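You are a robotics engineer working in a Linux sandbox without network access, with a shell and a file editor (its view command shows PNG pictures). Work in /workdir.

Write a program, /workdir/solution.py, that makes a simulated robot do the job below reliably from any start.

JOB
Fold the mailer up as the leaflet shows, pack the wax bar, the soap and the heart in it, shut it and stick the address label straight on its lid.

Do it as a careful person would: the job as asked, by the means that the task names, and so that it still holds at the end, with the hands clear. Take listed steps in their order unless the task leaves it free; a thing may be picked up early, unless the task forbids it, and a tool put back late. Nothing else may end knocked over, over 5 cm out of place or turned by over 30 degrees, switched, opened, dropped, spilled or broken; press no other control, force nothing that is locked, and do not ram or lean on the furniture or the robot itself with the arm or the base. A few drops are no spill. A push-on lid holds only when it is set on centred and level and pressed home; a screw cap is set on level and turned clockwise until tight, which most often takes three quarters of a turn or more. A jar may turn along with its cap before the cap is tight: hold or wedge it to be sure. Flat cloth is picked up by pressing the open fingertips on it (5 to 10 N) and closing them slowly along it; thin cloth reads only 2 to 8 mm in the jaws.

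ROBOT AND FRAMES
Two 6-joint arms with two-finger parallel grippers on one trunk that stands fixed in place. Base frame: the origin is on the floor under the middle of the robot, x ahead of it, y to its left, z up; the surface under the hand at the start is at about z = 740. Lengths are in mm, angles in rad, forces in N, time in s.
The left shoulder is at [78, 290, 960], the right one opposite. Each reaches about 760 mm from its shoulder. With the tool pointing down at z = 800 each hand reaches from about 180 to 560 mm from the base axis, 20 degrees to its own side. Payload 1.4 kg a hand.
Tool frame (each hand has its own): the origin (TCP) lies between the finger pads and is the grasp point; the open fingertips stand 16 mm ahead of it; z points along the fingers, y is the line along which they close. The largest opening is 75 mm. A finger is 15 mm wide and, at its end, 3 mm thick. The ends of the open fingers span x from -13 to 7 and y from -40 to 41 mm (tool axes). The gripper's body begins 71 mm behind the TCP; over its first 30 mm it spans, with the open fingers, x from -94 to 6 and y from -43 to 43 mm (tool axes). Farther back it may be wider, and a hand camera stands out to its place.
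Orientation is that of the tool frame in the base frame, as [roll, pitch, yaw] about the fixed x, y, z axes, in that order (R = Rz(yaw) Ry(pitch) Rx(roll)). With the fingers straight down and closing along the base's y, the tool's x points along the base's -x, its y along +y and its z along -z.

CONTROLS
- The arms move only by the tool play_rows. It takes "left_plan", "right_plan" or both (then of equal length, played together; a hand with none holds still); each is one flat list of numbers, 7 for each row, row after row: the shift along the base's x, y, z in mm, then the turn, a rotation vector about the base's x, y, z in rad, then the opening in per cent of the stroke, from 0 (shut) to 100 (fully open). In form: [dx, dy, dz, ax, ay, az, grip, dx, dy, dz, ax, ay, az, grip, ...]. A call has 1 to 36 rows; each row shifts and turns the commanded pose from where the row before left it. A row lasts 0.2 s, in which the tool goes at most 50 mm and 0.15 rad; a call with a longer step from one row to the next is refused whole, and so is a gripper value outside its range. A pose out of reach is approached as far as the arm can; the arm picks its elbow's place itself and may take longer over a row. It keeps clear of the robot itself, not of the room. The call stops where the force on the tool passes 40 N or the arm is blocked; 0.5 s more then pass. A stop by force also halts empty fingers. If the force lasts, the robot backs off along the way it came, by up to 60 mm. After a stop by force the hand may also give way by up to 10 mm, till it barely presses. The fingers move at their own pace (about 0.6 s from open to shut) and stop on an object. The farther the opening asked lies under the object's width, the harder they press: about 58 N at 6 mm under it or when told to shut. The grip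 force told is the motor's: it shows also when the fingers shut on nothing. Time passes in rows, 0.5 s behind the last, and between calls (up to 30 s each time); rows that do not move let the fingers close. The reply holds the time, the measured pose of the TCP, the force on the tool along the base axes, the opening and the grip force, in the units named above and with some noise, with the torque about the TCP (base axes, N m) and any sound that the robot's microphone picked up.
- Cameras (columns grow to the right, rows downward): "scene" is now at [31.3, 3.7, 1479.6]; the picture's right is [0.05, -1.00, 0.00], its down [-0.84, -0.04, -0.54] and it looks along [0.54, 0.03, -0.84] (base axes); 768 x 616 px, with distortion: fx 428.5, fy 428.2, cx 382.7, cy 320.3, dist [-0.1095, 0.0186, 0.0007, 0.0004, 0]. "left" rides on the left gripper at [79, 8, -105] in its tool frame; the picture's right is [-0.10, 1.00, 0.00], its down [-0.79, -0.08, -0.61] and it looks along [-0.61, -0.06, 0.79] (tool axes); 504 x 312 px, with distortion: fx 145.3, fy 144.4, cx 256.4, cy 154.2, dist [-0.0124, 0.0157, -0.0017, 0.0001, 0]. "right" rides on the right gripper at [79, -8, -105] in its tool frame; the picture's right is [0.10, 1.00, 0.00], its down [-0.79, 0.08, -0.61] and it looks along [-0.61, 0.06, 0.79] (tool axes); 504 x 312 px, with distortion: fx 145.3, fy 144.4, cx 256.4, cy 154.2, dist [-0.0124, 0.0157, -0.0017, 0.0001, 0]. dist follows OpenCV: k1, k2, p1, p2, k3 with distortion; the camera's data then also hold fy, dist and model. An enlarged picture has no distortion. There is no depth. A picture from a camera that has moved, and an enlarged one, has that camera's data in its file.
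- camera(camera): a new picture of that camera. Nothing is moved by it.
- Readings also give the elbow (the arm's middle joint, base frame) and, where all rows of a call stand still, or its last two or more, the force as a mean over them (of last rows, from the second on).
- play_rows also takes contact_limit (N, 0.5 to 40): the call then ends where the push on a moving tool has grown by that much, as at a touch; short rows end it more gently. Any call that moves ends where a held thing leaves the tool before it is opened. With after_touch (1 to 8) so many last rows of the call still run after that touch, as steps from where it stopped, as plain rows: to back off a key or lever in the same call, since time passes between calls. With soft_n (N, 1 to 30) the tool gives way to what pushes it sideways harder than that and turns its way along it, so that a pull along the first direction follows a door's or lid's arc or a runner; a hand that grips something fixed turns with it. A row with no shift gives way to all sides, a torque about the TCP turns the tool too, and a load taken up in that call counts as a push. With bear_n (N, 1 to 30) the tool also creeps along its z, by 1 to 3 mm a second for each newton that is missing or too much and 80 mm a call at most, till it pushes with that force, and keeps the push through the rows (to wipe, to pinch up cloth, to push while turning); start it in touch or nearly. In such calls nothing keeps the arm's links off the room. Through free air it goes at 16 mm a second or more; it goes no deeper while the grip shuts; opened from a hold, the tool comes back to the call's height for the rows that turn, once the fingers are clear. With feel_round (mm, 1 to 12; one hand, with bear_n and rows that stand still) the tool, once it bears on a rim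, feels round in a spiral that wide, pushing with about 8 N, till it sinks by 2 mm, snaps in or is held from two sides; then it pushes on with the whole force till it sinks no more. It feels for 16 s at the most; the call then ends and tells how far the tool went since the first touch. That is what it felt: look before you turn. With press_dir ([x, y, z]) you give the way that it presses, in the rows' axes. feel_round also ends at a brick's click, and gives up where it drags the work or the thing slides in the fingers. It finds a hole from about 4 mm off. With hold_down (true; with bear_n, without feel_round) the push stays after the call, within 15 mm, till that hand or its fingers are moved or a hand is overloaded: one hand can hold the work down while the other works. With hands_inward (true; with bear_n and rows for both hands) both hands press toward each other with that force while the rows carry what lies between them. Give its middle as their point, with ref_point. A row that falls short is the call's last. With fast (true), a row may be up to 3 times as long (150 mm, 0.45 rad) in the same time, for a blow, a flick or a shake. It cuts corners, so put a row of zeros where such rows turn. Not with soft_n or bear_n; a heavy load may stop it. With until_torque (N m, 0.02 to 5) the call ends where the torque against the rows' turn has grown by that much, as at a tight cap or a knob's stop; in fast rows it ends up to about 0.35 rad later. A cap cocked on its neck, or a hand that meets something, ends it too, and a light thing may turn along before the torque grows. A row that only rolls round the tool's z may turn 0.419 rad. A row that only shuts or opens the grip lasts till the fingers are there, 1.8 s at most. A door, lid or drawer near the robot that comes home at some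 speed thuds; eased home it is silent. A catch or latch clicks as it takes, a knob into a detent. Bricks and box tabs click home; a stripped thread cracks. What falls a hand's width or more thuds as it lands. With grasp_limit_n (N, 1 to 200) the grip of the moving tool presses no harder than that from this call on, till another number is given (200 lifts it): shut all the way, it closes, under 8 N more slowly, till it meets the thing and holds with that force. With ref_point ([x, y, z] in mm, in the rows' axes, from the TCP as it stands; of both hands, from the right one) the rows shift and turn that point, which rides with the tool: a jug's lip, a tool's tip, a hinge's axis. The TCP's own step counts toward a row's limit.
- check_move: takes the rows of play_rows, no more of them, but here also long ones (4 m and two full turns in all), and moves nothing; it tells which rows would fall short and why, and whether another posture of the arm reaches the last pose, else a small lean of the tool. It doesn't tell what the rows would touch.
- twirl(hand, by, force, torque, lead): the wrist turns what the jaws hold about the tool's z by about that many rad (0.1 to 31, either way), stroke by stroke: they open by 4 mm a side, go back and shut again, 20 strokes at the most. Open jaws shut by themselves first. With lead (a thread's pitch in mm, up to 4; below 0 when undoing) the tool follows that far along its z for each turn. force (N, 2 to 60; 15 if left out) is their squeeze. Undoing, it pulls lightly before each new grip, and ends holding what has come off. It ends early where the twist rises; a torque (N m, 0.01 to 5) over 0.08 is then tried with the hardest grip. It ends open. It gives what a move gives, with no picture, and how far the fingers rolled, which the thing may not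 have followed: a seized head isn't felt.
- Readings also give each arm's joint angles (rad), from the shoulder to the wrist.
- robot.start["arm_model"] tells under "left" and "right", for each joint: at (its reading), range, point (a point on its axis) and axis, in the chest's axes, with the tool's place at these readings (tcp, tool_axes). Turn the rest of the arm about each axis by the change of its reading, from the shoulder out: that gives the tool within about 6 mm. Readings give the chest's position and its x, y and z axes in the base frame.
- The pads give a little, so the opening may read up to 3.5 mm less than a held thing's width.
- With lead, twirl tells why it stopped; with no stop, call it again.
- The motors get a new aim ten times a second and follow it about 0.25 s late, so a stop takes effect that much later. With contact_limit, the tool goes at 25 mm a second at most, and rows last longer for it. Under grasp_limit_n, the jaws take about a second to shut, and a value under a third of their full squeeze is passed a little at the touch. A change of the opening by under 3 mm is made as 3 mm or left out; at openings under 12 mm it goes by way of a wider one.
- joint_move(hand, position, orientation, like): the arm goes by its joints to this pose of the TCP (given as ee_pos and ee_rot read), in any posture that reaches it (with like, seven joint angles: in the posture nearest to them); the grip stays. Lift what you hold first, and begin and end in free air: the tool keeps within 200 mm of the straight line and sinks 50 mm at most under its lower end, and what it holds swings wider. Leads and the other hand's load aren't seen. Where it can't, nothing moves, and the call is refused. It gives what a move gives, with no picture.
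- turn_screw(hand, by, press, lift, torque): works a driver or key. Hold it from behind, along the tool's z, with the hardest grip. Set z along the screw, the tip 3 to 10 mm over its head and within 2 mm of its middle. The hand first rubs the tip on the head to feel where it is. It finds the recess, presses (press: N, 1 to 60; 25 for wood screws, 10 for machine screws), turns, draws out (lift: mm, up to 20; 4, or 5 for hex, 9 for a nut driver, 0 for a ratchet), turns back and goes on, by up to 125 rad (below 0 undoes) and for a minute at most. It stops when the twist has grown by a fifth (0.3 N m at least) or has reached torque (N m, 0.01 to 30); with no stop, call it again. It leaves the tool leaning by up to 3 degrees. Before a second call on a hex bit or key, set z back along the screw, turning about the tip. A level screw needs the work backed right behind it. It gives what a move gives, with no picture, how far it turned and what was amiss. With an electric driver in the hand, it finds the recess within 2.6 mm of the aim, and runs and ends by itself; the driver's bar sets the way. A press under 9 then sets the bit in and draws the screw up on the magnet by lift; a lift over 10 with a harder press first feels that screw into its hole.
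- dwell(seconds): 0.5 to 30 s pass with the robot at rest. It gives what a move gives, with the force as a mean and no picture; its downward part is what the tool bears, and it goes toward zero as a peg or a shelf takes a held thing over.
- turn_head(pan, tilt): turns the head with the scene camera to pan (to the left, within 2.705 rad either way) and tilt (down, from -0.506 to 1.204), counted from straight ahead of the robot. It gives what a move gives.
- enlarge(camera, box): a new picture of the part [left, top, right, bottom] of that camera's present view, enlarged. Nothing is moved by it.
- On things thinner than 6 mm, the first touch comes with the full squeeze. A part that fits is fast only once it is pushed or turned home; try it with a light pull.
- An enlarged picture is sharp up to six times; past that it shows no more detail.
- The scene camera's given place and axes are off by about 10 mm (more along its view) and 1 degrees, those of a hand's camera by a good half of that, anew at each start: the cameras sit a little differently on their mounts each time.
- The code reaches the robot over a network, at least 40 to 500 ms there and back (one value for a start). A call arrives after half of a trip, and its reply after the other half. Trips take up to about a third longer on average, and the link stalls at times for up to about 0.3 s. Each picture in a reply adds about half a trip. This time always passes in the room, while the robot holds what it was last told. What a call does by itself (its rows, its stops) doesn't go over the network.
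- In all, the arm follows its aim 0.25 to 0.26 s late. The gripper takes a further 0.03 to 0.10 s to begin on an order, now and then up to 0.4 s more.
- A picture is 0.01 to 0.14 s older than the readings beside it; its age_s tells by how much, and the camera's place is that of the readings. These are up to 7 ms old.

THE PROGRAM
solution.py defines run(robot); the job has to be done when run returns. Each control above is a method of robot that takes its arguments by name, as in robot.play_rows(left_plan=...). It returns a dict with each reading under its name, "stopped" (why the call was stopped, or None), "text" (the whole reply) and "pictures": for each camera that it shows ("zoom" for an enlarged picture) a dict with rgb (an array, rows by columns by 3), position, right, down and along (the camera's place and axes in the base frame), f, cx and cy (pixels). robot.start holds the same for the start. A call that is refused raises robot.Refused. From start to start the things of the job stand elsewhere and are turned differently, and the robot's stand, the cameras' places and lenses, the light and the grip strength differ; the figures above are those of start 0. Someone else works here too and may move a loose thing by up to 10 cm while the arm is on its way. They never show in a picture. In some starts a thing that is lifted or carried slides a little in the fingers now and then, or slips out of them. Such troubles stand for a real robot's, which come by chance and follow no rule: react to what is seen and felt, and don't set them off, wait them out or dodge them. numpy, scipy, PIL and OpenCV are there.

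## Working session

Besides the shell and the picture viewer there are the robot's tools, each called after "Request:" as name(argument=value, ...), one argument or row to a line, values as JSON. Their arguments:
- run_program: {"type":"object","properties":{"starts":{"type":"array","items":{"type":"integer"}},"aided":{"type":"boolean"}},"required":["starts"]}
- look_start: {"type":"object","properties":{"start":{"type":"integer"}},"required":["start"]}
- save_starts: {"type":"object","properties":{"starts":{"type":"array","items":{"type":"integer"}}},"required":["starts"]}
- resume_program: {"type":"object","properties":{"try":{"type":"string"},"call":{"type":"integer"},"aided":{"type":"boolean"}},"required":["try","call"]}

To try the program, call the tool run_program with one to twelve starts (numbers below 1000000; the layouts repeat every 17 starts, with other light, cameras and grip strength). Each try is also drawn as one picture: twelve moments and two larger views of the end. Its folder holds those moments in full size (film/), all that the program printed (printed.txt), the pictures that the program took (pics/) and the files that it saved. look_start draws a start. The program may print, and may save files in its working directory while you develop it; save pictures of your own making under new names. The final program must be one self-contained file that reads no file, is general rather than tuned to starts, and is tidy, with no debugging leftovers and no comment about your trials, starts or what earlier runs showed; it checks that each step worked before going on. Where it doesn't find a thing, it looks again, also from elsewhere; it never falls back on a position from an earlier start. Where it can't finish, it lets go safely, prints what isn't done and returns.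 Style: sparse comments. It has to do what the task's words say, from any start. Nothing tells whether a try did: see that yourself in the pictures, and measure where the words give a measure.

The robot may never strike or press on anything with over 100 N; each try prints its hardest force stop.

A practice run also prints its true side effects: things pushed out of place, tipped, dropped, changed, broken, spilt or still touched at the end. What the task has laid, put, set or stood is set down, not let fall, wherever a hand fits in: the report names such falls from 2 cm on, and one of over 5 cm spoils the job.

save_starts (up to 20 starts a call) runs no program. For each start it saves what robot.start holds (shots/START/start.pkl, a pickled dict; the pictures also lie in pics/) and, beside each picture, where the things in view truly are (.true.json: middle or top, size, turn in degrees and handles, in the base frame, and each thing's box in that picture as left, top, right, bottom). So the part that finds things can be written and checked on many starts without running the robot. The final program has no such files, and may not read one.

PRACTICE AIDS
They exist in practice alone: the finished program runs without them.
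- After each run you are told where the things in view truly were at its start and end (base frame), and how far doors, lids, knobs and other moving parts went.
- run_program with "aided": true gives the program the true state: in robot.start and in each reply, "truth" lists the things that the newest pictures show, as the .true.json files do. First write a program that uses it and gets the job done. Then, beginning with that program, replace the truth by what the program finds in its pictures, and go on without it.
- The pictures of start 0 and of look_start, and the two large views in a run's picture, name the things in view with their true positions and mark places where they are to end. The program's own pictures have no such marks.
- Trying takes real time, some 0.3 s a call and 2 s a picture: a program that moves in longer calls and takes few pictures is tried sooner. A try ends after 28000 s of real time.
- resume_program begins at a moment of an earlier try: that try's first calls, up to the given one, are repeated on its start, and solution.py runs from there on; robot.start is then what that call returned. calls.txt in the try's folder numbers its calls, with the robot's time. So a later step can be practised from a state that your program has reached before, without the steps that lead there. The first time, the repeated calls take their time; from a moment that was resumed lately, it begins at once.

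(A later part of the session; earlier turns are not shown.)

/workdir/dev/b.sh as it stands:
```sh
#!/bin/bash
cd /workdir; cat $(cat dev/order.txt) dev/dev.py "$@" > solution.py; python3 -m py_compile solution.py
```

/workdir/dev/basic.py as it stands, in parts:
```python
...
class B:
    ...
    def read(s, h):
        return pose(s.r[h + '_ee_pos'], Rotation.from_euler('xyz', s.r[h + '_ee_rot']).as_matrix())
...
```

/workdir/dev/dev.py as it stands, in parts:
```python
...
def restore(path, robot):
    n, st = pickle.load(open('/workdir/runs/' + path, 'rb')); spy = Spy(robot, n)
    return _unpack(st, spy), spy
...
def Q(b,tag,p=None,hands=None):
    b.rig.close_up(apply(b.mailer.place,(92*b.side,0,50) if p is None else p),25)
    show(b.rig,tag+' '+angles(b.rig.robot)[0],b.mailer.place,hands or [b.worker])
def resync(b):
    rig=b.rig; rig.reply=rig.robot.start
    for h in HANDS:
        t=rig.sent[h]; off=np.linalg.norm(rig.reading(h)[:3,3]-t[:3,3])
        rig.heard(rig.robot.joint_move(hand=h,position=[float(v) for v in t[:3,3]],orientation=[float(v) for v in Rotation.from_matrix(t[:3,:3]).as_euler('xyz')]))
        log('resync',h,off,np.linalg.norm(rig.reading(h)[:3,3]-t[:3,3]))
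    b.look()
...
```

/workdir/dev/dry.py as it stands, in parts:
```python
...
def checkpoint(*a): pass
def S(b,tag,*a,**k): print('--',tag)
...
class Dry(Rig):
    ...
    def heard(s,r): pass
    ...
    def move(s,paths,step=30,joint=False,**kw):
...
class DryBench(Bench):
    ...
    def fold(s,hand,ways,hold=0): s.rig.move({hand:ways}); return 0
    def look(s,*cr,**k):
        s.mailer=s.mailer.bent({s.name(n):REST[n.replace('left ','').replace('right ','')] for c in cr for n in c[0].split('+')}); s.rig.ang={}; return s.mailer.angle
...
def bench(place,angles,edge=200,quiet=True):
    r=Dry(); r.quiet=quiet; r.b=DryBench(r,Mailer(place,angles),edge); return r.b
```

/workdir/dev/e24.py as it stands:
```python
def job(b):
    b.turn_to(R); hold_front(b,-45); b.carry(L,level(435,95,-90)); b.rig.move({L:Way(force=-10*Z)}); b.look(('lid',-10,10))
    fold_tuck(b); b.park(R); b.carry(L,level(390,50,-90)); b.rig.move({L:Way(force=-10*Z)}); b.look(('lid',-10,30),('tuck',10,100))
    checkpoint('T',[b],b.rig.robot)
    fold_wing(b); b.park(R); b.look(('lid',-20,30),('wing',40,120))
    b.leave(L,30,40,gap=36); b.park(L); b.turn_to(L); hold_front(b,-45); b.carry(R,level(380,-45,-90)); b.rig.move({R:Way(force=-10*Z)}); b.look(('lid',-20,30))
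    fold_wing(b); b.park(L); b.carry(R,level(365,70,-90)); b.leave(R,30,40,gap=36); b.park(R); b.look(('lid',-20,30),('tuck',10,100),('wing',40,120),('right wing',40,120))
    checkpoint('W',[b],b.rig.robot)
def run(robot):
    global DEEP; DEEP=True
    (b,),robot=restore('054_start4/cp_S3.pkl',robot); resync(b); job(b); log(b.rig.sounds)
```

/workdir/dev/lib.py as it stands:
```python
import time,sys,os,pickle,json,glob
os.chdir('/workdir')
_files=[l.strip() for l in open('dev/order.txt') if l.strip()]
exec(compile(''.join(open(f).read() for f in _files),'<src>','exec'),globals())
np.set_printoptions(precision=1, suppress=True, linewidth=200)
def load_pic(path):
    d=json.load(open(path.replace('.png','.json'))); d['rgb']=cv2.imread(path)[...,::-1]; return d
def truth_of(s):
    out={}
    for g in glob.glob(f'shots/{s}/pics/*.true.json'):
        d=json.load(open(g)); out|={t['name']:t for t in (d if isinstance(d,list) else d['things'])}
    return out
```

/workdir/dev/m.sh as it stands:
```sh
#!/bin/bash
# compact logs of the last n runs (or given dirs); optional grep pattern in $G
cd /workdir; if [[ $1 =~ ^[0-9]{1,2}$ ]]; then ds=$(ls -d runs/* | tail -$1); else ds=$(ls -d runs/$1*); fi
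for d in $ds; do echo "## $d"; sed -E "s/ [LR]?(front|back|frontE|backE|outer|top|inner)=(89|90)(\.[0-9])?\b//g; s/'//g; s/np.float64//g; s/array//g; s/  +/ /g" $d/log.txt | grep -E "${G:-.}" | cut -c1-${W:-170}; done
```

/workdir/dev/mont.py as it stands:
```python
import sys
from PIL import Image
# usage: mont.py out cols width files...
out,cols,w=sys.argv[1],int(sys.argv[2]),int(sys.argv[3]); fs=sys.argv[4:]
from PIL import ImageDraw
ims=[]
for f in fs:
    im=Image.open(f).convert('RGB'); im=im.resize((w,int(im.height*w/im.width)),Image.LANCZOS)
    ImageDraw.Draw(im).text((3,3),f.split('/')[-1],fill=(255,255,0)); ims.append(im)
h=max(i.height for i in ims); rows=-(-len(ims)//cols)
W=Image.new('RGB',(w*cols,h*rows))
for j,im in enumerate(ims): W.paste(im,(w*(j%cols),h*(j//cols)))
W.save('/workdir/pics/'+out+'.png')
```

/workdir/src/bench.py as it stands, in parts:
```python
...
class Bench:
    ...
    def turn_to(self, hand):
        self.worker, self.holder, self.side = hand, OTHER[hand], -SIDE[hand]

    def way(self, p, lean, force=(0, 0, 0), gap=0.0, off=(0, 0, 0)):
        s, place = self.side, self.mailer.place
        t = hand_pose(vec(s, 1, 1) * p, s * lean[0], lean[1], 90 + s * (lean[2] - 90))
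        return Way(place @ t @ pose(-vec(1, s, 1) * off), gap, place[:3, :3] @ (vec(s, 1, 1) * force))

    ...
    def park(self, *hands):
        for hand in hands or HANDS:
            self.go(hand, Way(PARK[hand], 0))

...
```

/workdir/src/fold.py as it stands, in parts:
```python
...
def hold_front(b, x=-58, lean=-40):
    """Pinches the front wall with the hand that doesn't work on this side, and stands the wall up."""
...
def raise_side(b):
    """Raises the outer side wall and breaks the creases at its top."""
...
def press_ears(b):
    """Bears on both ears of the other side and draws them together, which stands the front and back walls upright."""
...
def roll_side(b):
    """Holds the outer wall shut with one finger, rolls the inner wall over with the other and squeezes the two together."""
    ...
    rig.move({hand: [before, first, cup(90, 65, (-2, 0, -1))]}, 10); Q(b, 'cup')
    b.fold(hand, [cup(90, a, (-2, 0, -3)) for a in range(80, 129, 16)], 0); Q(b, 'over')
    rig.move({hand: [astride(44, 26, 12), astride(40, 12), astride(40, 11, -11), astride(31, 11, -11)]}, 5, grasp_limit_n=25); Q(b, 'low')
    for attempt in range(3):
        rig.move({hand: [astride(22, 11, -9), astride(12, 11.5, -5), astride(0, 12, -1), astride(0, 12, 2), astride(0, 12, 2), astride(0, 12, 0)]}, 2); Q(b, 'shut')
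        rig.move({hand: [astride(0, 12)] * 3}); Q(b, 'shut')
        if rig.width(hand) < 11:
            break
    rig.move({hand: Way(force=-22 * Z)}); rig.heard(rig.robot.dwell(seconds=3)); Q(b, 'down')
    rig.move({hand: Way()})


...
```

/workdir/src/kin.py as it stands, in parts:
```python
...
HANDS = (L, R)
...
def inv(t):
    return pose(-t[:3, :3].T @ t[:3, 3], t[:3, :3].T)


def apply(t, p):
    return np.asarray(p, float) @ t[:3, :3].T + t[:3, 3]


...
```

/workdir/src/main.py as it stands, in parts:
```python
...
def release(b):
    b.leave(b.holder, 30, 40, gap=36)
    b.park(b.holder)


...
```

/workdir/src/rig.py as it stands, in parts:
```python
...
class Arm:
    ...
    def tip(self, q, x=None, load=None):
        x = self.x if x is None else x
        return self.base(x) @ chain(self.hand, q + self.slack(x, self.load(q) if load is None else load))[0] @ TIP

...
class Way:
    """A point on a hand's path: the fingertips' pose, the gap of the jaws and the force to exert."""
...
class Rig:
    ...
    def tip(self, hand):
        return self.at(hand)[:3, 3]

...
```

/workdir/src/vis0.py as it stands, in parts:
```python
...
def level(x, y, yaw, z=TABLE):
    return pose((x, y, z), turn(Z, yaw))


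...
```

```bash
cd /workdir && W=200 dev/m.sh 063_start4 | sed -n '/==== ears/,$p' | cut -c1-200; ls runs/063_start4 runs/063_start0; grep CHECKPOINT runs/063_start*/log.txt
```

```text
==== ears
go left 9 0.0
look 0.9 [401.4 47.3 -89.7] front=86.6 back=75.9 lid=1.0 tuck=-2.0 LfrontE=-1 front=87 RfrontE=-1 @=(412, 49, 742, -89, 0)
153 front ear L[-57.3 -60.5 36.5] e[-1.4 1.6 -1.8] f[-0.7 -0.5 -6.7] g2.9 R[ 55.7 -44.5 35.3] e[-0.6 -1. -0.1] f[-0.2 -0.8 0.1] g0.0
154 snap 11 RfrontE=162 RbackE=-6 back=75 @=(413, 51, 741, -88, 0)
155 rest L[-57.2 -60.6 36.5] e[-1.3 1.5 -1.8] f[-0.7 -0.5 -6.7] g2.9 R[117.7 -21.4 97.6] e[ 0.4 -0.4 -1.6] f[ 0.3 -0.1 0.7] g0.0
156 snap 12 RfrontE=95 @=(413, 51, 742, -88, 0)
go right 9 0.0
170 back ear L[-57.6 -61. 36.4] e[-1.7 1.1 -1.9] f[-0.5 -0.4 -6.9] g2.7 R[54. 48.3 31.6] e[0.6 0.9 0.5] f[-0.7 0.9 -0.6] g0.0
171 snap 13 RbackE=158 back=66 @=(412, 50, 741, -89, 0)
172 rest L[-57.6 -61. 36.4] e[-1.7 1.1 -1.9] f[-0.5 -0.4 -6.9] g2.7 R[118.7 18.5 98. ] e[ 0.4 0.5 -0.5] f[-0.2 -0.1 0.3] g0.0
173 snap 14 RbackE=92
go right 2 0.0
look 0.95 [401.2 48.3 -89.8] front=86.6 back=67.1 lid=1.0 tuck=-2.0 RfrontE=94.7 RbackE=92.2 @=(412, 50, 742, -89, 0)
look 0.94 [401.4 48.2 -89.9] front=79.3 back=67.0 lid=1.0 tuck=-2.0 RfrontE=94.7 RbackE=92.2 @=(412, 50, 741, -89, 0)
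look 0.89 [401.4 45.6 -89.5] front=86.1 back=67.2 lid=1.0 tuck=-2.0 RfrontE=94.7 RbackE=92.2 @=(412, 48, 741, -89, 0)
199 front ear L[-56.8 -44.3 33.7] e[-0.5 -0.6 -1.7] f[ 0.2 -0.7 0.7] g0.0 R[ 57.1 -61.1 37.7] e[-0.8 1.7 -0.6] f[ 0.7 -0.4 -7. ] g2.9
200 snap 18 LfrontE=168 @=(415, 45, 741, -91, 0)
201 rest L[-118. -20.9 98.1] e[-0.6 0.3 -1.4] f[-0.1 0.1 0.5] g0.0 R[ 57.2 -61.2 37.7] e[-0.8 1.6 -0.6] f[ 0.7 -0.4 -7. ] g2.9
202 snap 19 LfrontE=98
go left 11 0.0
216 back ear L[-53.6 54.4 31.7] e[-0.1 2.4 -0.8] f[-0.5 -0.3 1.1] g0.0 R[ 57.6 -61.5 37.7] e[-0.4 1.4 -0.6] f[ 0.5 -0.3 -7.3] g2.9
217 snap 20 LbackE=160 @=(413, 46, 741, -90, 0)
218 rest L[-120.1 25. 101.8] e[-1.8 1.1 -1.9] f[0.1 0.3 0.1] g0.0 R[ 57.6 -61.5 37.7] e[-0.4 1.4 -0.6] f[ 0.5 -0.3 -7.3] g2.9
219 snap 21 LbackE=94
look 0.93 [402.6 43.4 -90.2] front=86.1 back=66.0 lid=1.0 tuck=-2.0 LfrontE=98.8 LbackE=93.8 RfrontE=94.7 RbackE=92.2 
look 0.96 [399.1 1.5 -89.4] front=79.6 back=66.1 lid=1.0 tuck=-2.0 LfrontE=98.8 LbackE=93.8 RfrontE=94.7 RbackE=92.2 @=(410, 3, 741, -89, 0)
CHECKPOINT ears call 225 t 448.7
==== left_wall
look 0.95 [403.7 2.2 -89.6] front=86.0 back=66.1 lid=1.0 tuck=-2.0 LfrontE=98.8 LbackE=93.8 RfrontE=94.7 RbackE=92.2 front=85 @=(414, 4, 743, -89, 1)
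234 under front=81 Router=4 @=(412, 3, 757, -89, 8) L[-213.8 -37.7 4.9] e[-1.8 0.3 -2.1] f[ 0.4 0.5 -0.2] g0.0
236 down front=87 Linner=3 Ltop=3 Louter=6 Router=1 @=(411, 1, 741, -89, 0) L[-214.1 -37.7 4.8] e[-2.1 0.3 -2.2] f[ 0.5 0.5 -0.3] g0.0
250 up Ltop=44 Linner=56 Louter=91 LbackE=97 L[-80.1 -34.1 56.3] e[-1.1 0.2 2.3] f[-0.3 0.5 -5. ] g57.3
252 rest Linner=30 Ltop=26 Louter=51 @=(411, 1, 742, -89, 0) L[-177.7 -34.5 134.7] e[-1.3 0.5 -1.3] f[ 0.2 0.1 -0. ] g18.4
look 0.95 [401.1 1.4 -89.3] front=79.5 back=66.5 lid=1.0 tuck=-2.0 LfrontE=98.8 LbackE=93.8 Louter=51.1 Ltop=29.3 Linner=25.5 RfrontE=94.7 RbackE=92.2 @=(412, 3, 741, -89, 0)
go right 6 0.0
261 ears front=85 back=85 @=(413, 3, 741, -89, 0) L[-451.8 -155.5 218.3] e[-1.4 0.5 -1.7] f[0.1 0. 1.1] g0.0 R[73.9 -0.5 49.6] e[-2.1 -2.5 1.6] f[ 0. 0.3 -6.3] g32.4
265 rest back=81 front=80 L[-452.1 -155.5 218.4] e[-1.7 0.5 -1.6] f[0.2 0.1 1.1] g0.0 R[73.9 0.3 72.8] e[-2.1 -1.7 0.8] f[0.2 0.3 0.1] g74.5
269 ears RfrontE=82 RbackE=83 front=91 back=92 @=(413, 3, 741, -88, 0) L[-452.2 -155.5 218.5] e[-1.8 0.5 -1.5] f[0.2 0.1 1. ] g0.0 R[76.9 -0.3 51. ] e[ 0.9 -2.3 1. ] f[ -1.2 0.6 -11. ] g43.8
272 cup Ltop=34 Linner=40 Louter=86 LbackE=94 @=(413, 3, 742, -88, 0) L[-81.1 -35.2 69. ] e[-1.8 -0.2 0.1] f[ 3. 0.3 -2. ] g55.0
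277 over LfrontE=96 Ltop=57 Linner=72 RbackE=86 front=80 @=(415, 1, 742, -89, 0) L[-78.2 -31.9 41.8] e[1.6 3.1 4.9] f[ 2. 0.7 -5.8] g38.9
 STOP 278 stopped in row 11 (left hand): the held thing left the tool; the commanded pose is now the measured one
 TEXT 278 the left forearm leant on something, up to 7 N
 STOP 279 stopped in row 1 (left hand): the held thing left the tool; the commanded pose is now the measured one
281 low LfrontE=92 Linner=108 RbackE=88 @=(417, -4, 741, -89, 0) L[-83.5 -31.2 14.8] e[9.3 3.8 3.8] f[ 0. -0. -1.6] g29.8
283 shut Linner=120 RbackE=83 Ltop=60 front=82 @=(416, -5, 743, -88, 1) L[-86.5 -32.8 14.2] e[7.5 2.2 2.2] f[ 0.1 -0.1 -0.4] g8.7
285 shut @=(416, -5, 744, -88, 1) L[-86.4 -32.8 14.3] e[7.6 2.2 2.3] f[ 0.1 -0.1 -0.5] g8.7
288 down @=(416, -4, 743, -88, 1) L[-88.7 -32.6 12. ] e[ 5.3 2.4 -0. ] f[ -0.5 -0.3 -21.3] g8.5
291 up RbackE=73 Linner=122 Ltop=57 Router=35 RfrontE=77 @=(440, 8, 797, -133, 35) L[-70.5 47.6 130.7] e[18.3 82.6 48.7] f[ -0.2 -10.3 -4.4] g16.5
293 on @=(448, 6, 796, -138, 34) L[-68.4 63. 127.6] e[20.4 83. 62.6] f[ -0.1 -5.2 -13.4] g16.6
295 f10 Router=33 @=(449, 7, 794, -138, 33) L[-71.1 64.4 123.6] e[17.7 84.4 58.6] f[ 0.6 -5.3 -16.1] g16.6
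 STOP 296 stopped in row 3 (left hand): the arm was blocked; the commanded pose is now the measured one
297 f18 Router=31 @=(458, 7, 792, -142, 31) L[-73.8 78.2 119.6] e[ -0.7 -10. -10.1] f[0. 0. 0.] g13.2
 STOP 298 stopped in row 9 (left hand): the arm was blocked; the commanded pose is now the measured one
299 f26 Linner=120 Ltop=59 RfrontE=83 Router=15 @=(426, -9, 756, -136, 8) L[-78.7 55.1 51.5] e[-6.9 -7.7 -4.1] f[0. 0. 0.] g15.1
299 top L[-78.7 55.1 51.5] e[-6.9 -7.7 -4.1] f[0. 0. 0.] g15.1 R[ 69.8 -55.5 58. ] e[ -6.2 -57.5 8. ] f[ -2.3 5.7 -16.2] g43.9
300 snap 26 @=(426, -9, 757, -136, 9)
302 off Router=18 @=(417, 14, 791, -136, 23) L[-88.8 38.2 111.2] e[ -8.1 -8.2 -18.3] f[ 1.5 -3. 5.5] g10.3
look 0.01 [400.3 13.4 -98.3] front=72.0 back=66.2 lid=1.0 tuck=-2.0 RfrontE=94.7 RbackE=92.2 back=82 lid=-20 @=(298, 389, 915, -58, 30)
CHECKPOINT left_wall call 306 t 586.6
==== right_wall
FAILED Traceback (most recent call last):
 File "solution.py", line 1946, in drive
 log(====,f.__name__); f(b); checkpoint(f.__name__,[b],robot)
 ~^^^
 File "solution.py", line 1787, in right_wall
 hold_at(b, level(400, 150, -90), -20)
 ~~~~~~~^^^^^^^^^^^^^^^^^^^^^^^^^^^^^^
 File "solution.py", line 1743, in hold_at
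 hold_front(b, x)
 ~~~~~~~~~~^^^^^^
 File "solution.py", line 1199, in hold_front
 raise GiveUp("the front wall is not in the fingers")
<run_path>.GiveUp: the front wall is not in the fingers
runs/063_start0:
calls.txt
cp_back_wall.pkl
cp_clear_goods.pkl
cp_ears.pkl
cp_front_wall.pkl
cp_held.pkl
cp_left_wall.pkl
cp_survey.pkl
film
film.png
log.txt
pics
printed.txt
s00.jpg
s01.jpg
s02.jpg
s03.jpg
s04.jpg
s05.jpg
s06.jpg
s07.jpg
s08.jpg
s09.jpg
s10.jpg
s11.jpg
s12.jpg
s13.jpg
s14.jpg
s15.jpg
s16.jpg
s17.jpg
s18.jpg
s19.jpg
s20.jpg
s21.jpg
s22.jpg
s23.jpg
s24.jpg
s25.jpg
s26.jpg
s27.jpg
solution.py

runs/063_start4:
calls.txt
cp_back_wall.pkl
cp_clear_goods.pkl
cp_ears.pkl
cp_front_wall.pkl
cp_held.pkl
cp_left_wall.pkl
cp_survey.pkl
film
film.png
log.txt
pics
printed.txt
s00.jpg
s01.jpg
s02.jpg
s03.jpg
s04.jpg
s05.jpg
s06.jpg
s07.jpg
s08.jpg
s09.jpg
s10.jpg
s11.jpg
s12.jpg
s13.jpg
s14.jpg
s15.jpg
s16.jpg
s17.jpg
s18.jpg
s19.jpg
s20.jpg
s21.jpg
s22.jpg
s23.jpg
s24.jpg
s25.jpg
s26.jpg
s27.jpg
solution.py
runs/063_start0/log.txt:CHECKPOINT survey call 45 t 72.4
runs/063_start0/log.txt:CHECKPOINT clear_goods call 69 t 112.2
runs/063_start0/log.txt:CHECKPOINT back_wall call 95 t 173.9
runs/063_start0/log.txt:CHECKPOINT held call 107 t 206.5
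runs/063_start0/log.txt:CHECKPOINT front_wall call 125 t 239.3
runs/063_start0/log.txt:CHECKPOINT ears call 218 t 411.5
runs/063_start0/log.txt:CHECKPOINT left_wall call 297 t 534.3
runs/063_start4/log.txt:CHECKPOINT survey call 47 t 81.8
runs/063_start4/log.txt:CHECKPOINT clear_goods call 76 t 135.0
runs/063_start4/log.txt:CHECKPOINT back_wall call 102 t 198.1
runs/063_start4/log.txt:CHECKPOINT held call 114 t 231.3
runs/063_start4/log.txt:CHECKPOINT front_wall call 132 t 266.5
runs/063_start4/log.txt:CHECKPOINT ears call 225 t 448.7
runs/063_start4/log.txt:CHECKPOINT left_wall call 306 t 586.6
runs/063_start9/log.txt:CHECKPOINT survey call 45 t 77.4
```

```bash
cd /workdir && W=200 dev/m.sh 063_start0 | sed -n '/==== left_wall/,$p' | cut -c1-200; echo; W=200 dev/m.sh 053; echo; W=200 dev/m.sh 054
```

```text
==== left_wall
look 0.97 [400.0 2.6 -89.1] front=86.4 back=63.9 lid=1.1 tuck=-2.2 LfrontE=95.8 LbackE=93.7 RfrontE=94.2 RbackE=91.8 @=(402, -4, 743, -90, 1)
227 under front=80 Router=5 @=(402, -5, 757, -91, 8) L[-211.9 -39.8 5.8] e[ 0.1 -1.8 -1.2] f[-0.6 -0.1 0.7] g0.0
229 down front=87 Linner=3 Ltop=4 Louter=7 Router=1 @=(401, -7, 741, -91, 0) L[-212. -40. 5.5] e[-0. -2. -1.5] f[-0.6 -0.1 0.8] g0.0
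243 up Ltop=43 Linner=58 Louter=91 LbackE=97 L[-81.5 -35.1 55.6] e[-2.5 -0.8 1.5] f[ 0.2 0.6 -4.7] g57.5
245 rest Linner=30 Ltop=26 Louter=51 @=(401, -7, 742, -91, 0) L[-177.6 -34.6 136.3] e[-1.1 0.4 0.2] f[ 0.6 0.3 -0.6] g15.4
look 0.97 [398.4 -0.4 -89.5] front=75.1 back=64.2 lid=1.1 tuck=-2.2 LfrontE=95.8 LbackE=93.7 Louter=50.7 Ltop=30.3 Linner=26.9 RfrontE=94.2 RbackE=91.8 @=(401, -7, 741, -91, 0)
go right 6 0.0
254 ears RfrontE=88 back=82 front=82 L[-453.6 -156.1 219.3] e[-2.1 -1.3 -0.7] f[0.3 0.2 0.6] g0.0 R[72.9 0.8 49.6] e[-3.1 -1.2 1.6] f[ 0.7 -0.3 -5.5] g32.1
258 rest back=80 front=76 L[-453.6 -156.1 219.4] e[-2.1 -1.3 -0.6] f[0.3 0.2 0.5] g0.0 R[74. -1.9 74.2] e[-2. -3.9 2.2] f[-0.3 0.3 -0.4] g74.2
262 ears RbackE=81 RfrontE=85 front=83 @=(401, -7, 742, -91, 0) L[-453.7 -156. 219.4] e[-2.2 -1.2 -0.6] f[0.3 0.2 0.5] g0.0 R[76.1 2.7 52.5] e[0.1 0.7 2.5] f[ -0.7 -0.3 -10.7] g43.5
265 cup Ltop=32 Linner=35 LbackE=93 L[-78.5 -36.8 69.1] e[ 0.8 -1.8 0.1] f[ 1.7 0.3 -1.2] g55.1
270 over Ltop=67 Linner=62 @=(401, -9, 741, -91, 0) L[-77.8 -35.8 38.6] e[ 2. -0.8 1.7] f[ 1.7 0.6 -3.7] g41.3
272 low LfrontE=93 Linner=83 Ltop=82 @=(401, -12, 741, -90, 0) L[-86.5 -33.3 15.4] e[6.3 1.7 4.4] f[ 0.4 0.4 -2.2] g30.2
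274 shut Linner=112 RbackE=50 RfrontE=67 Ltop=68 @=(400, -14, 742, -91, 0) L[-88.7 -33.9 11.4] e[ 5.3 1.1 -0.6] f[ 0.4 -0.1 0.7] g8.6
276 shut RfrontE=32 RbackE=44 front=87 L[-89.3 -34. 11.6] e[ 4.7 1. -0.4] f[ 0.4 -0.1 0.6] g8.6
279 down RfrontE=24 @=(400, -14, 741, -91, 0) L[-90.6 -35.8 9.6] e[ 3.4 -0.8 -2.4] f[ -0.7 -0.3 -20.4] g8.6
 TEXT 281 the right forearm leant on something, up to 10 N
282 up Router=6 Linner=116 Ltop=64 RfrontE=40 Rtop=10 RbackE=20 @=(417, 0, 782, -113, 16) L[-93.6 17.8 95.8] e[-3.5 52.8 13.8] f[-0.9 -6.9 3.7] g31.9
 TEXT 283 the right forearm leant on something, up to 10 N
284 on Linner=119 Ltop=61 RfrontE=36 @=(424, -4, 777, -116, 15) L[-90.9 33. 89.4] e[-0.9 53. 24.4] f[-0.7 -4. -5.7] g32.9
286 f10 Rtop=8 @=(425, -5, 773, -117, 13) L[-90.5 35.3 84.4] e[-0.5 55.3 19.4] f[-0.5 -5. -7.8] g33.2
288 f18 Ltop=59 Rtop=5 @=(420, -9, 764, -117, 10) L[-88.9 33.2 70.4] e[ 1.1 53.2 5.4] f[ -0.4 -6.5 -10.2] g33.5
290 f26 Linner=121 Rtop=2 @=(416, -15, 751, -118, 6) L[-85.3 31.8 50.1] e[ 4.7 51.8 -14.9] f[-0.7 -9.6 -9.1] g34.0
290 top L[-85.3 31.8 50.1] e[ 4.7 51.8 -14.9] f[-0.7 -9.6 -9.1] g34.0 R[109.4 -52.3 21.6] e[ 33.4 -54.3 -28.4] f[-5.4 3.4 -9.1] g43.2
291 snap 26 
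 TEXT 292 the right forearm leant on something, up to 4 N
293 off Router=2 Rtop=9 RbackE=0 Rinner=8 RfrontE=49 @=(423, 15, 801, -118, 20) L[-102.7 33.6 126.3] e[-16.6 9.6 -2.2] f[ 2.1 -2.5 2.3] g23.2
look 0.02 [358.9 84.5 -76.2] front=70.0 back=63.5 lid=1.1 tuck=-2.2 RfrontE=94.2 RbackE=91.8 front=82 back=82 @=(309, 372, 913, -55, 36)
CHECKPOINT left_wall call 297 t 534.3
==== right_wall
FAILED Traceback (most recent call last):
 File "solution.py", line 1946, in drive
 log(====,f.__name__); f(b); checkpoint(f.__name__,[b],robot)
 ~^^^
 File "solution.py", line 1787, in right_wall
 hold_at(b, level(400, 150, -90), -20)
 ~~~~~~~^^^^^^^^^^^^^^^^^^^^^^^^^^^^^^
 File "solution.py", line 1743, in hold_at
 hold_front(b, x)
 ~~~~~~~~~~^^^^^^
 File "solution.py", line 1199, in hold_front
 raise GiveUp("the front wall is not in the fingers")
<run_path>.GiveUp: the front wall is not in the fingers

## runs/053_start4
look 0.78 [400.2 3.9 -88.8] front=79.5 back=64.7 lid=-0.4 tuck=-0.4 LfrontE=96.1 LbackE=92.6 Louter=48.0 Ltop=49.4 Linner=50.0 RfrontE=95.1 RbackE=92.0 Linner=29 Ltop=26 Louter=51 LfrontE=95 RfrontE=9
go right 6 0.0
289 ears RbackE=96 front=85 back=83 RfrontE=93 RbackE=94 L[-449.6 -153.3 221.1] e[-0.4 -2.1 1.1] f[ 0.1 -0. -0.7] g0.0 R[71.4 -2.3 51.8] e[-4.6 -4.3 3.8] f[ 0.1 0.7 -6.9] g42.0
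293 rest back=79 front=80 L[-449.7 -153.3 221.2] e[-0.5 -2.1 1.2] f[ 0.1 -0. -0.7] g0.0 R[73.5 1.8 72.3] e[-2.5 -0.2 0.3] f[0.5 0.3 0.4] g73.8
297 ears RbackE=86 front=85 L[-449.7 -153.3 221.3] e[-0.5 -2.1 1.3] f[ 0.1 -0. -0.8] g0.0 R[74.9 2.3 52.1] e[-1.1 0.3 2.1] f[ -0.4 0.1 -10.5] g43.5
300 cup Ltop=33 Linner=33 LbackE=92 @=(411, 6, 742, -88, 0) L[-78.2 -36.9 70. ] e[ 1.1 -1.9 1. ] f[ 2.3 0.6 -1.5] g55.5
302 fold Ltop=44 Linner=42 @=(411, 6, 741, -88, 0) L[-76.1 -36.8 59.7] e[ 1.1 -1.8 -1.8] f[ 0.9 -0.2 -1.6] g55.5
304 fold Ltop=52 Linner=48 @=(411, 5, 741, -88, 0) L[-74.9 -37.3 52.7] e[ 1.6 -2.3 -0.4] f[ 1.1 0.2 -2.5] g52.5
306 fold Ltop=60 Linner=52 @=(411, 4, 741, -88, 0) L[-75.9 -37.2 47.1] e[ 1.5 -2.2 2.3] f[ 2. 0.5 -4.1] g46.8
308 fold Ltop=71 Linner=56 RbackE=84 @=(411, 3, 741, -89, 0) L[-77.1 -35.7 40.4] e[ 2.7 -0.7 3.5] f[ 1.9 0.8 -4.8] g41.1
309 over L[-77.1 -35.7 40.4] e[ 2.7 -0.7 3.5] f[ 1.9 0.8 -4.8] g41.1
CHECKPOINT over call 309 t 483.9
311 low LfrontE=93 Linner=74 RfrontE=88 Ltop=88 LbackE=94 @=(411, 2, 741, -88, 0) L[-86. -33.1 16. ] e[6.8 1.9 5. ] f[ 0. 0.3 -2.3] g31.2
313 shut Linner=109 Ltop=71 @=(411, 1, 742, -88, 0) L[-90.9 -33.7 16.3] e[3.1 1.3 4.3] f[ 1.1 -0. -2. ] g8.8
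315 shut @=(411, 1, 741, -88, 0) L[-90.8 -33.9 16.2] e[3.2 1.1 4.2] f[ 1. 0.1 -2. ] g8.8
318 down Linner=106 Ltop=75 L[-92.9 -34.4 13.5] e[1.1 0.6 1.5] f[ -0.2 -0.1 -22.7] g8.8
320 up Linner=104 L[-92.2 -36.4 82.5] e[ 0.7 -1.4 0.5] f[ 0.2 0.3 -0.7] g0.0
 TEXT 321 the left forearm leant on something, up to 6 N
322 on Ltop=80 Linner=100 L[-87.8 -10.3 67.9] e[4.1 4.7 2.9] f[-0.6 -0.2 -5.8] g0.0
 TEXT 323 the left forearm leant on something, up to 7 N
 TEXT 323 heard: click, click
324 f10 L[-87.2 -10.4 67.9] e[4.7 4.6 2.9] f[ -0.5 -0.2 -10.7] g0.0
 TEXT 325 the left forearm leant on something, up to 5 N
326 f18 L[-87.3 -10.6 67.4] e[4.6 4.4 2.4] f[ -0.4 -0.2 -18.5] g0.0
 TEXT 327 the left forearm leant on something, up to 5 N
328 f26 L[-88.6 -12.2 65.6] e[3.3 2.8 0.6] f[ -0.3 -0.4 -25.8] g0.0
328 top L[-88.6 -12.2 65.6] e[3.3 2.8 0.6] f[ -0.3 -0.4 -25.8] g0.0 R[78.2 4. 48.6] e[ 2.2 2. -1.4] f[-0.5 -0.4 -9.5] g43.5
329 snap 1 
 TEXT 330 the left forearm leant on something, up to 5 N
331 off front=87 lid=-2 L[-94.1 -13.9 147.2] e[-2.3 -1.4 1.9] f[ 0.2 0. -0.8] g0.0
look 0.72 [400.3 -1.2 -89.2] front=87.5 lid=-0.4 tuck=-0.4 RfrontE=95.1 RbackE=92.0 @=(411, 1, 741, -89, 0)
CHECKPOINT S1 call 335 t 528.5
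heard: click, click

## runs/054_start4
look 0.77 [396.0 148.8 -89.7] front=87.0 lid=-0.4 tuck=-0.4 RfrontE=95.1 RbackE=92.0 front=88 Linner=98 Ltop=81 RfrontE=88 @=(405, 151, 742, -89, 0)
go right 5 0.0
346 under @=(406, 148, 766, -89, 5) R[211.8 -37.8 8. ] e[-0.2 0.2 1. ] f[-0.6 0.2 -0.4] g0.0
348 down Rinner=4 Rtop=4 Router=8 @=(405, 152, 742, -89, 0) R[212. -37.7 7.9] e[-0. 0.3 0.9] f[-0.7 0.2 -0.4] g0.0
362 up Rtop=92 Rinner=14 Router=82 @=(405, 153, 742, -89, 0) R[ 85.5 -34.8 54. ] e[ 6.5 -0.6 -0. ] f[-0.6 0.6 -4.5] g57.1
364 rest Rinner=2 Rtop=51 R[173.7 -32.4 137.8] e[-2.7 2.6 1.7] f[ 0.3 -0. 0.1] g16.5
look 0.78 [402.8 65.7 -89.8] front=87.0 lid=-0.4 tuck=-0.4 RfrontE=95.1 RbackE=92.0 Router=49.4 Rtop=27.3 Rinner=19.3 @=(412, 68, 742, -89, 1)
CHECKPOINT S2 call 368 t 588.5
go right 2 0.0
371 cup Rtop=62 R[ 77.9 -33.9 68.5] e[-1.4 1.1 -0.5] f[-1.1 -0.2 -0.2] g54.8
376 over Rtop=100 Rinner=22 @=(412, 68, 742, -89, 0) R[ 78.5 -35.1 41.7] e[-1.3 -0.1 4.8] f[-2.9 0.6 -5.4] g39.6
378 low Rinner=63 Rtop=97 @=(412, 69, 741, -89, 0) R[ 87.1 -30.9 20.8] e[-5.7 4.1 9.8] f[-0.6 0.5 -3.6] g31.9
380 shut Rinner=108 Rtop=72 R[ 93. -31.8 21.1] e[-1. 3.2 9.1] f[-2.1 0.4 -4. ] g8.8
382 shut R[ 92.9 -31.8 21.1] e[-1.1 3.2 9.1] f[-2.1 0.3 -4. ] g8.8
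385 down Rinner=100 Rtop=80 R[ 93.6 -32.4 16.9] e[-0.4 2.6 4.9] f[ -0.4 0.2 -24.2] g9.0
390 up lid=-2 R[ 92.3 -34.6 80.3] e[-1.1 0.4 -1.7] f[-0.2 0.3 0.4] g0.0
392 on R[ 92.5 -20.4 67. ] e[-0.9 -0.4 2. ] f[ 0. 0.7 -5.9] g0.0
394 f10 Rtop=82 Rinner=97 R[ 92.5 -19.6 66.8] e[-0.9 0.4 1.8] f[ -0. 0.4 -10.8] g0.0
396 f18 Rtop=94 Rinner=86 @=(412, 69, 742, -89, 0) R[ 92.1 -19.2 65. ] e[-1.3 0.8 0. ] f[ -0.2 -0.1 -18.1] g0.0
398 f26 R[ 93.5 -20. 63.5] e[ 0. 0. -1.5] f[ -0.3 -0.6 -25.7] g0.0
398 top L[-385.6 -162.5 221.6] e[-0.8 -1. 1.6] f[ 0.1 0.1 -1.1] g0.0 R[ 93.5 -20. 63.5] e[ 0. 0. -1.5] f[ -0.3 -0.6 -25.7] g0.0
399 snap 2 
401 off @=(413, 69, 741, -89, 0) R[ 92.3 -22.1 141.7] e[ 0.3 2.5 -1.1] f[-0.2 -0.2 0.6] g0.0
go right 2 0.0
look 0.74 [402.4 65.8 -89.4] back=88.8 lid=-0.4 tuck=-0.4 
CHECKPOINT S3 call 403 t 649.3
heard: click, clickheard: click, click
```

```bash
cd /workdir && python3 dev/mont.py a 2 760 runs/063_start4/s26.jpg runs/063_start0/s26.jpg && sed -n '276,292p' runs/063_start4/calls.txt | cut -c1-200; ls runs/063_start4/pics | tail -30 | tr '\n' ' '
```

```text
276 536.9 s play_rows
277 537.0 s enlarge
278 541.0 s play_rows
279 542.3 s play_rows
280 543.2 s play_rows
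281 543.4 s enlarge
282 546.2 s play_rows
283 546.3 s enlarge
284 547.8 s play_rows
285 548.0 s enlarge
286 550.3 s play_rows
287 554.0 s dwell
288 554.2 s enlarge
289 556.6 s play_rows
290 562.4 s play_rows
291 562.5 s enlarge
292 564.7 s play_rows
311_zoom.json 311_zoom.png 314_zoom.json 314_zoom.png 320_zoom.json 320_zoom.png 324_zoom.json 324_zoom.png 326_zoom.json 326_zoom.png 328_zoom.json 328_zoom.png 331_zoom.json 331_zoom.png 335_zoom.json 335_zoom.png 337_zoom.json 337_zoom.png 339_zoom.json 339_zoom.png 341_zoom.json 341_zoom.png 343_zoom.json 343_zoom.png 344_zoom.json 344_zoom.png 346_zoom.json 346_zoom.png 350_zoom.json 350_zoom.png 
```

View /workdir/pics/a.png

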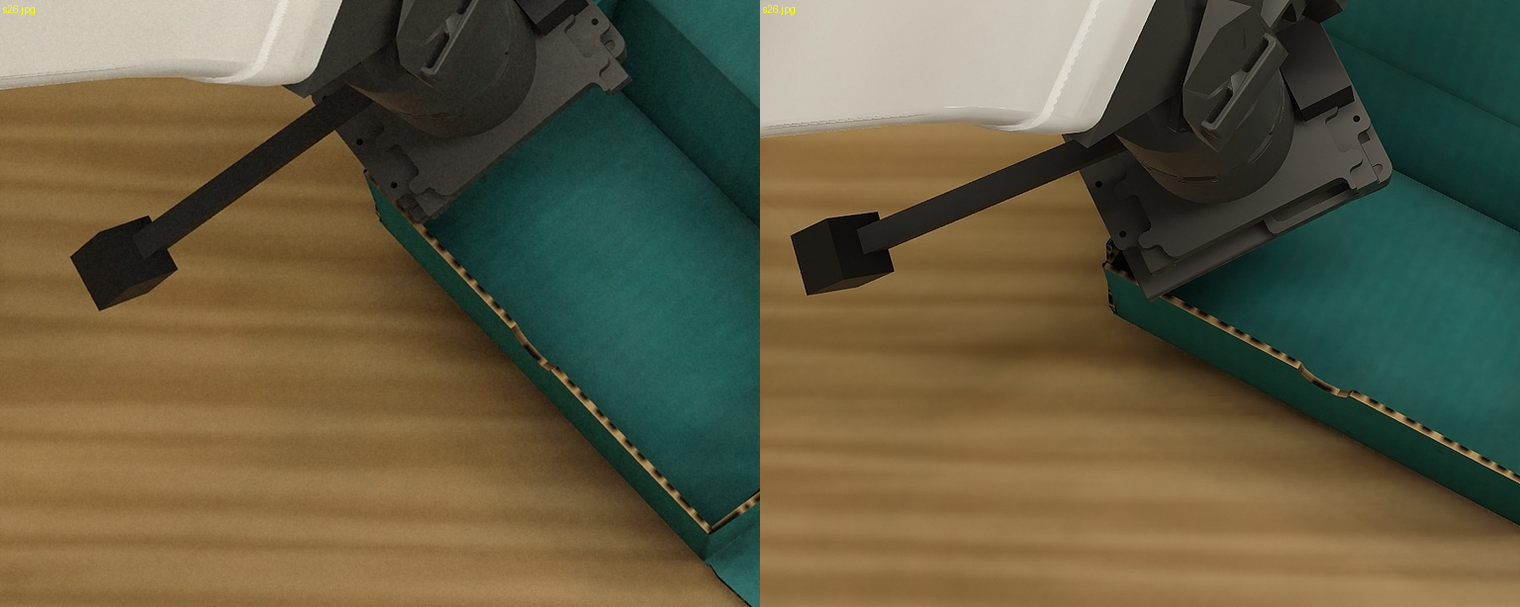

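```bash
cd /workdir && cat dev/dry.py && cat dev/d1.py && cat src/kin.py | sed -n 1,102p | grep -n "def \|^[A-Z_]* =" 
```

```text
exec(open('/workdir/dev/lib.py').read())
def log(*a): print(*a)
def show(*a): pass
def checkpoint(*a): pass
def S(b,tag,*a,**k): print('--',tag)
P=Q=S
REST={'front':79,'back':78,'front ear':98,'back ear':98,'wing':90,'tuck':80,'lid':0,'outer':51,'top':26,'inner':29}
class FakeRobot:
    def __getattr__(s,k): return lambda **kw: {'text':'','stopped':None}
class Dry(Rig):
    quiet=True
    def __init__(s):
        s.robot=FakeRobot(); s.arm={h:Arm(h) for h in HANDS}; s.way={h:Way(PARK[h],0) for h in HANDS}; s.ang={}; s.sounds=''; s.rel=None
    def at(s,h): return s.way[h].t
    def width(s,h): return max(s.way[h].gap,2.5)
    def force(s,h): return s.way[h].force
    def heard(s,r): pass
    def settle(s,*a,**k): pass
    def check(s,ways,ang,moving):
        m=s.b.mailer.bent(ang); poses=m.poses(); out={}
        sh={h:Shape(s.arm[h],w.t,w.gap) for h,w in ways.items()}; cmd={}
        for h,w in ways.items():
            q,_=s.arm[h].joints(w.t); cmd[h]=Shape(s.arm[h],s.arm[h].tip(q+s.arm[h].lever(q)@w.force/s.GAIN),w.gap) if w.force.any() else sh[h]
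        for h,w in ways.items():
            k=h[0].upper()
            if not s.carrying:
              for n in PANELS:
                d=apply(poses[n],PANELS[n].dots); r=np.min([np.linalg.norm(d-apply(w.t,(0,j*w.gap/2,0)),axis=1) for j in (1,-1)],0); ok=(r>14)&(r<330)
                if ok.any(): out[k+':'+n]=(sh[h].distance(d[ok])-1.35-np.minimum(8,0.1*r[ok]-1)).min()
            if h in moving:
                bl=sh[h].balls()[:-7]
                out[k+' room']=min(sh[h].room,cmd[h].room+.08)*100-12; out[k+' table']=sh[h].off_table()-8; out[k+' trunk']=cmd[h].off_trunk()-12
                out[k+' feeder']=(np.maximum(bl[:,1]+270,bl[:,2]-820)-bl[:,3]).min()-8; out[k+' leaflet']=(680+0.2*(bl[:,2]-740)-bl[:,0]-bl[:,3]).min()-10
        out['apart']=min(sh[L].apart(sh[R]),cmd[L].apart(cmd[R]))-15
        return out
    carrying=False
    def move(s,paths,step=30,joint=False,**kw):
        paths={h:p if isinstance(p,list) else [p] for h,p in paths.items() if p is not None}
        for i,(here,there) in enumerate(s.legs(paths)):
            a0=s.ang; a1=dict(a0)
            for p in paths.values(): a1|=getattr(p[min(i,len(p)-1)],'angles',{})
            worst={}
            for u in ((.25,.5,.75,1) if joint else (.5,1)):
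                ways=dict(s.way)
                for h,w in there.items():
                    t=blend(here[h].t,w.t,u)
                    if joint: qa,qb=(s.arm[h].joints(x.t)[0] for x in (here[h],w)); t=s.arm[h].tip(qa+(qb-qa)*u)
                    ways[h]=Way(t,w.gap,w.force)
                for k,v in s.check(ways,{n:a0.get(n,s.b.mailer.angle[n])*(1-u)+a*u for n,a in a1.items()},there).items(): worst[k]=min(worst.get(k,99),v)
            s.ang=a1; s.way|=there
            bad=sorted((v,k) for k,v in worst.items() if v<0)
            if bad or not s.quiet:
                print(' '.join(f"{h[0].upper()}{np.round(apply(inv(s.b.mailer.place),w.t[:3,3])).astype(int)} q{np.round(np.degrees(s.arm[h].joints(w.t)[0])).astype(int)}" for h,w in there.items()),'J' if joint else '',', '.join(f'{k} {v:.0f}' for v,k in bad[:5]))
        return True
    def travel(s,paths): return s.move(paths,joint=True)
class DryBench(Bench):
    def push(s,part,angles,*a,**k):
        w=super().push(part,angles,*a,**k); w.angles={s.name(n):v for n,v in angles.items()}; return w
    def fold(s,hand,ways,hold=0): s.rig.move({hand:ways}); return 0
    def look(s,*cr,**k):
        s.mailer=s.mailer.bent({s.name(n):REST[n.replace('left ','').replace('right ','')] for c in cr for n in c[0].split('+')}); s.rig.ang={}; return s.mailer.angle
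    def carry(s,*a,**k):
        s.rig.carrying=True; r=super().carry(*a,**k); s.rig.carrying=False; return r
def bench(place,angles,edge=200,quiet=True):
    r=Dry(); r.quiet=quiet; r.b=DryBench(r,Mailer(place,angles),edge); return r.b
exec(open('/workdir/dev/dry.py').read())
REST.update(tuck=50,wing=90)
A={'back':89,'front':89}|{h+' '+n:90 for h in HANDS for n in ('front ear','back ear','outer','top','inner')}
b=bench(level(402,66,-90),A,quiet=len(sys.argv)<2); rig=b.rig
exec(open('/workdir/dev/e24.py').read()); job(b)
11:HANDS = (L, R)
12:SIDE = {L: 1.0, R: -1.0}
13:OTHER = {L: R, R: L}
15:DOWN = np.diag([-1.0, 1.0, -1.0])
18:def vec(*a):
22:def unit(v):
26:def rot(v):
30:def rotvec(m):
34:def turn(axis, deg):
38:def pose(p, r=None):
46:def inv(t):
50:def apply(t, p):
54:def nudge(v):
58:def wrap(deg):
62:Q_REF = vec(0, 0, math.pi / 2, math.pi / 2, math.pi / 2, 0)
63:Q_MIN = vec(-2.583, -1.535, 0.035, -1.535, 0.035, -2.059)
64:Q_MAX = vec(3.019, 2.059, 3.054, 1.535, 3.106, 2.059)
67:def chain(hand, q):
82:def solve_arm(hand, t):
```

```bash
cd /workdir && python3 - <<'E'
s=open('src/fold.py').read()
s=s.replace("""    rig.move({hand: Way(force=-22 * Z)}); rig.heard(rig.robot.dwell(seconds=3)); Q(b, 'down')
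    rig.move({hand: Way()})
""","")
open('src/fold.py','w').write(s)
E
cat > dev/e31.py <<'E'
def job(b):
    rig=b.rig
    b.turn_to(L)
    hold_front(b, -20)
    b.look(("front", 70, 100))
    raise_side(b)
    release(b)
    b.park(L)
    b.look(("outer", 20, 90), ("top+inner", 0, 70), ("front", 70, 100), ("back", 55, 95))
    checkpoint('raised',[b],rig.robot)
    press_ears(b)
    roll_side(b)
    checkpoint('squeezed',[b],rig.robot)
    palm(b)
def palm(b):
    rig=b.rig; hand=b.worker
    wall = apply(inv(b.mailer.place), rig.tip(hand))[0] * b.side
    def at(y,z,lean,gap=0,f=0): return b.way((wall+2,y,z),(0,lean,-90),(0,0,-f),gap)
    rig.move({hand:[Way(gap=15)]*3}); Q(b,'open')
    rig.move({hand:[at(-20,18,-22,15),at(0,24,-38,15)]},6); Q(b,'leaned'); S(b,'leaned',(90*b.side,0,40),150)
    rig.move({hand:[Way(gap=0)]*6},grasp_limit_n=6); Q(b,'grip')
    for z,f in ((18,3),(12,6),(8,12),(8,20),(8,28)):
        rig.move({hand:at(0,z,-38,0,f)},5); Q(b,f'z{z} f{f}')
    S(b,'pressed',(90*b.side,0,40),150); hsnap(rig,hand)
def run(robot):
    (b,),robot=restore('063_start4/cp_ears.pkl',robot); resync(b); job(b)
E
cat > dev/d5.py <<'E'
exec(open('/workdir/dev/dry.py').read())
def hsnap(*a): pass
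A={'back':80,'front':80}|{h+' '+n:94 for h in HANDS for n in ('front ear','back ear')}
b=bench(level(400,0,-90),A,quiet=len(sys.argv)<2); rig=b.rig
Dry.tip=lambda s,h: s.way[h].t[:3,3]
exec(open('/workdir/dev/e31.py').read()); job(b)
E
python3 dev/d5.py 2>&1 | tail -42 | cut -c1-170
```

```text
Traceback (most recent call last):
  File "/workdir/dev/d5.py", line 6, in <module>
    exec(open('/workdir/dev/e31.py').read()); job(b)
                                              ~~~^^^
  File "<string>", line 4, in job
TypeError: Dry.travel() got an unexpected keyword argument 'holding'
```

```bash
cd /workdir && sed -i 's/    def travel(s,paths): return/    def travel(s,paths,**kw): return/' dev/dry.py && python3 dev/d5.py 2>&1 | tail -32 | cut -c1-170
```

```text
L[-94 -35  12] q[ 33  35 108  28  95  33]  L:left inner -22, L:left front ear -9, R:right front ear -4, R:right back ear -3
-- shut
L[-94 -35  12] q[ 33  35 108  28  95  33]  L:left inner -21, L:left front ear -8, R:right front ear -4, R:right back ear -3
L[-94 -35  12] q[ 33  35 108  28  95  33]  L:left inner -21, L:left front ear -8, R:right front ear -4, R:right back ear -3
L[-94 -35  12] q[ 33  35 108  28  95  33]  L:left inner -21, L:left front ear -8, R:right front ear -4, R:right back ear -3
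-- shut
L[-94 -35  12] q[ 33  35 108  28  95  33]  L:left inner -21, R:right front ear -4, R:right back ear -3, L:left front ear -1
L[-94 -35  12] q[ 33  35 108  28  95  33]  L:left inner -21, R:right front ear -4, R:right back ear -3, L:left front ear -1
L[-94 -35  12] q[ 33  35 108  28  95  33]  L:left inner -21, R:right front ear -4, R:right back ear -3, L:left front ear -1
-- open
L[-96 -20  18] q[ 35  30 118  14 102  33]  L:left inner -22, R:right front ear -4, R:right back ear -3, L:left front ear -2
L[-96   0  24] q[ 38  26 129  -8 112  31]  L:left inner -22, R:right front ear -4, R:right back ear -3, L:left front ear -2
-- leaned
-- leaned
L[-96   0  24] q[ 38  26 129  -8 112  31]  L:left inner -22, L:left front ear -9, R:right front ear -4, R:right back ear -3
L[-96   0  24] q[ 38  26 129  -8 112  31]  L:left inner -22, L:left front ear -9, R:right front ear -4, R:right back ear -3
L[-96   0  24] q[ 38  26 129  -8 112  31]  L:left inner -22, L:left front ear -9, R:right front ear -4, R:right back ear -3
L[-96   0  24] q[ 38  26 129  -8 112  31]  L:left inner -22, L:left front ear -9, R:right front ear -4, R:right back ear -3
L[-96   0  24] q[ 38  26 129  -8 112  31]  L:left inner -22, L:left front ear -9, R:right front ear -4, R:right back ear -3
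L[-96   0  24] q[ 38  26 129  -8 112  31]  L:left inner -22, L:left front ear -9, R:right front ear -4, R:right back ear -3
-- grip
L[-96   0  18] q[ 38  27 130  -9 112  31]  L:left inner -21, L:left front ear -10, R:right front ear -4, R:right back ear -3
-- z18 f3
L[-96   0  12] q[ 38  29 130 -10 112  31]  L:left inner -22, L:left front ear -10, R:right front ear -4, R:right back ear -3, L:left back ear -1
-- z12 f6
L[-96   0   8] q[ 38  29 130 -11 112  31]  L:left inner -22, L:left front ear -11, L:left top -5, R:right front ear -4, R:right back ear -3
-- z8 f12
L[-96   0   8] q[ 38  29 130 -11 112  31]  L:left inner -22, L:left front ear -11, L:left top -5, R:right front ear -4, L trunk -4
-- z8 f20
L[-96   0   8] q[ 38  29 130 -11 112  31]  L:left inner -22, L trunk -12, L:left front ear -11, L:left top -5, R:right front ear -4
-- z8 f28
-- pressed
```

```bash
cd /workdir && dev/b.sh dev/e31.py
```

```text
(no output)
```

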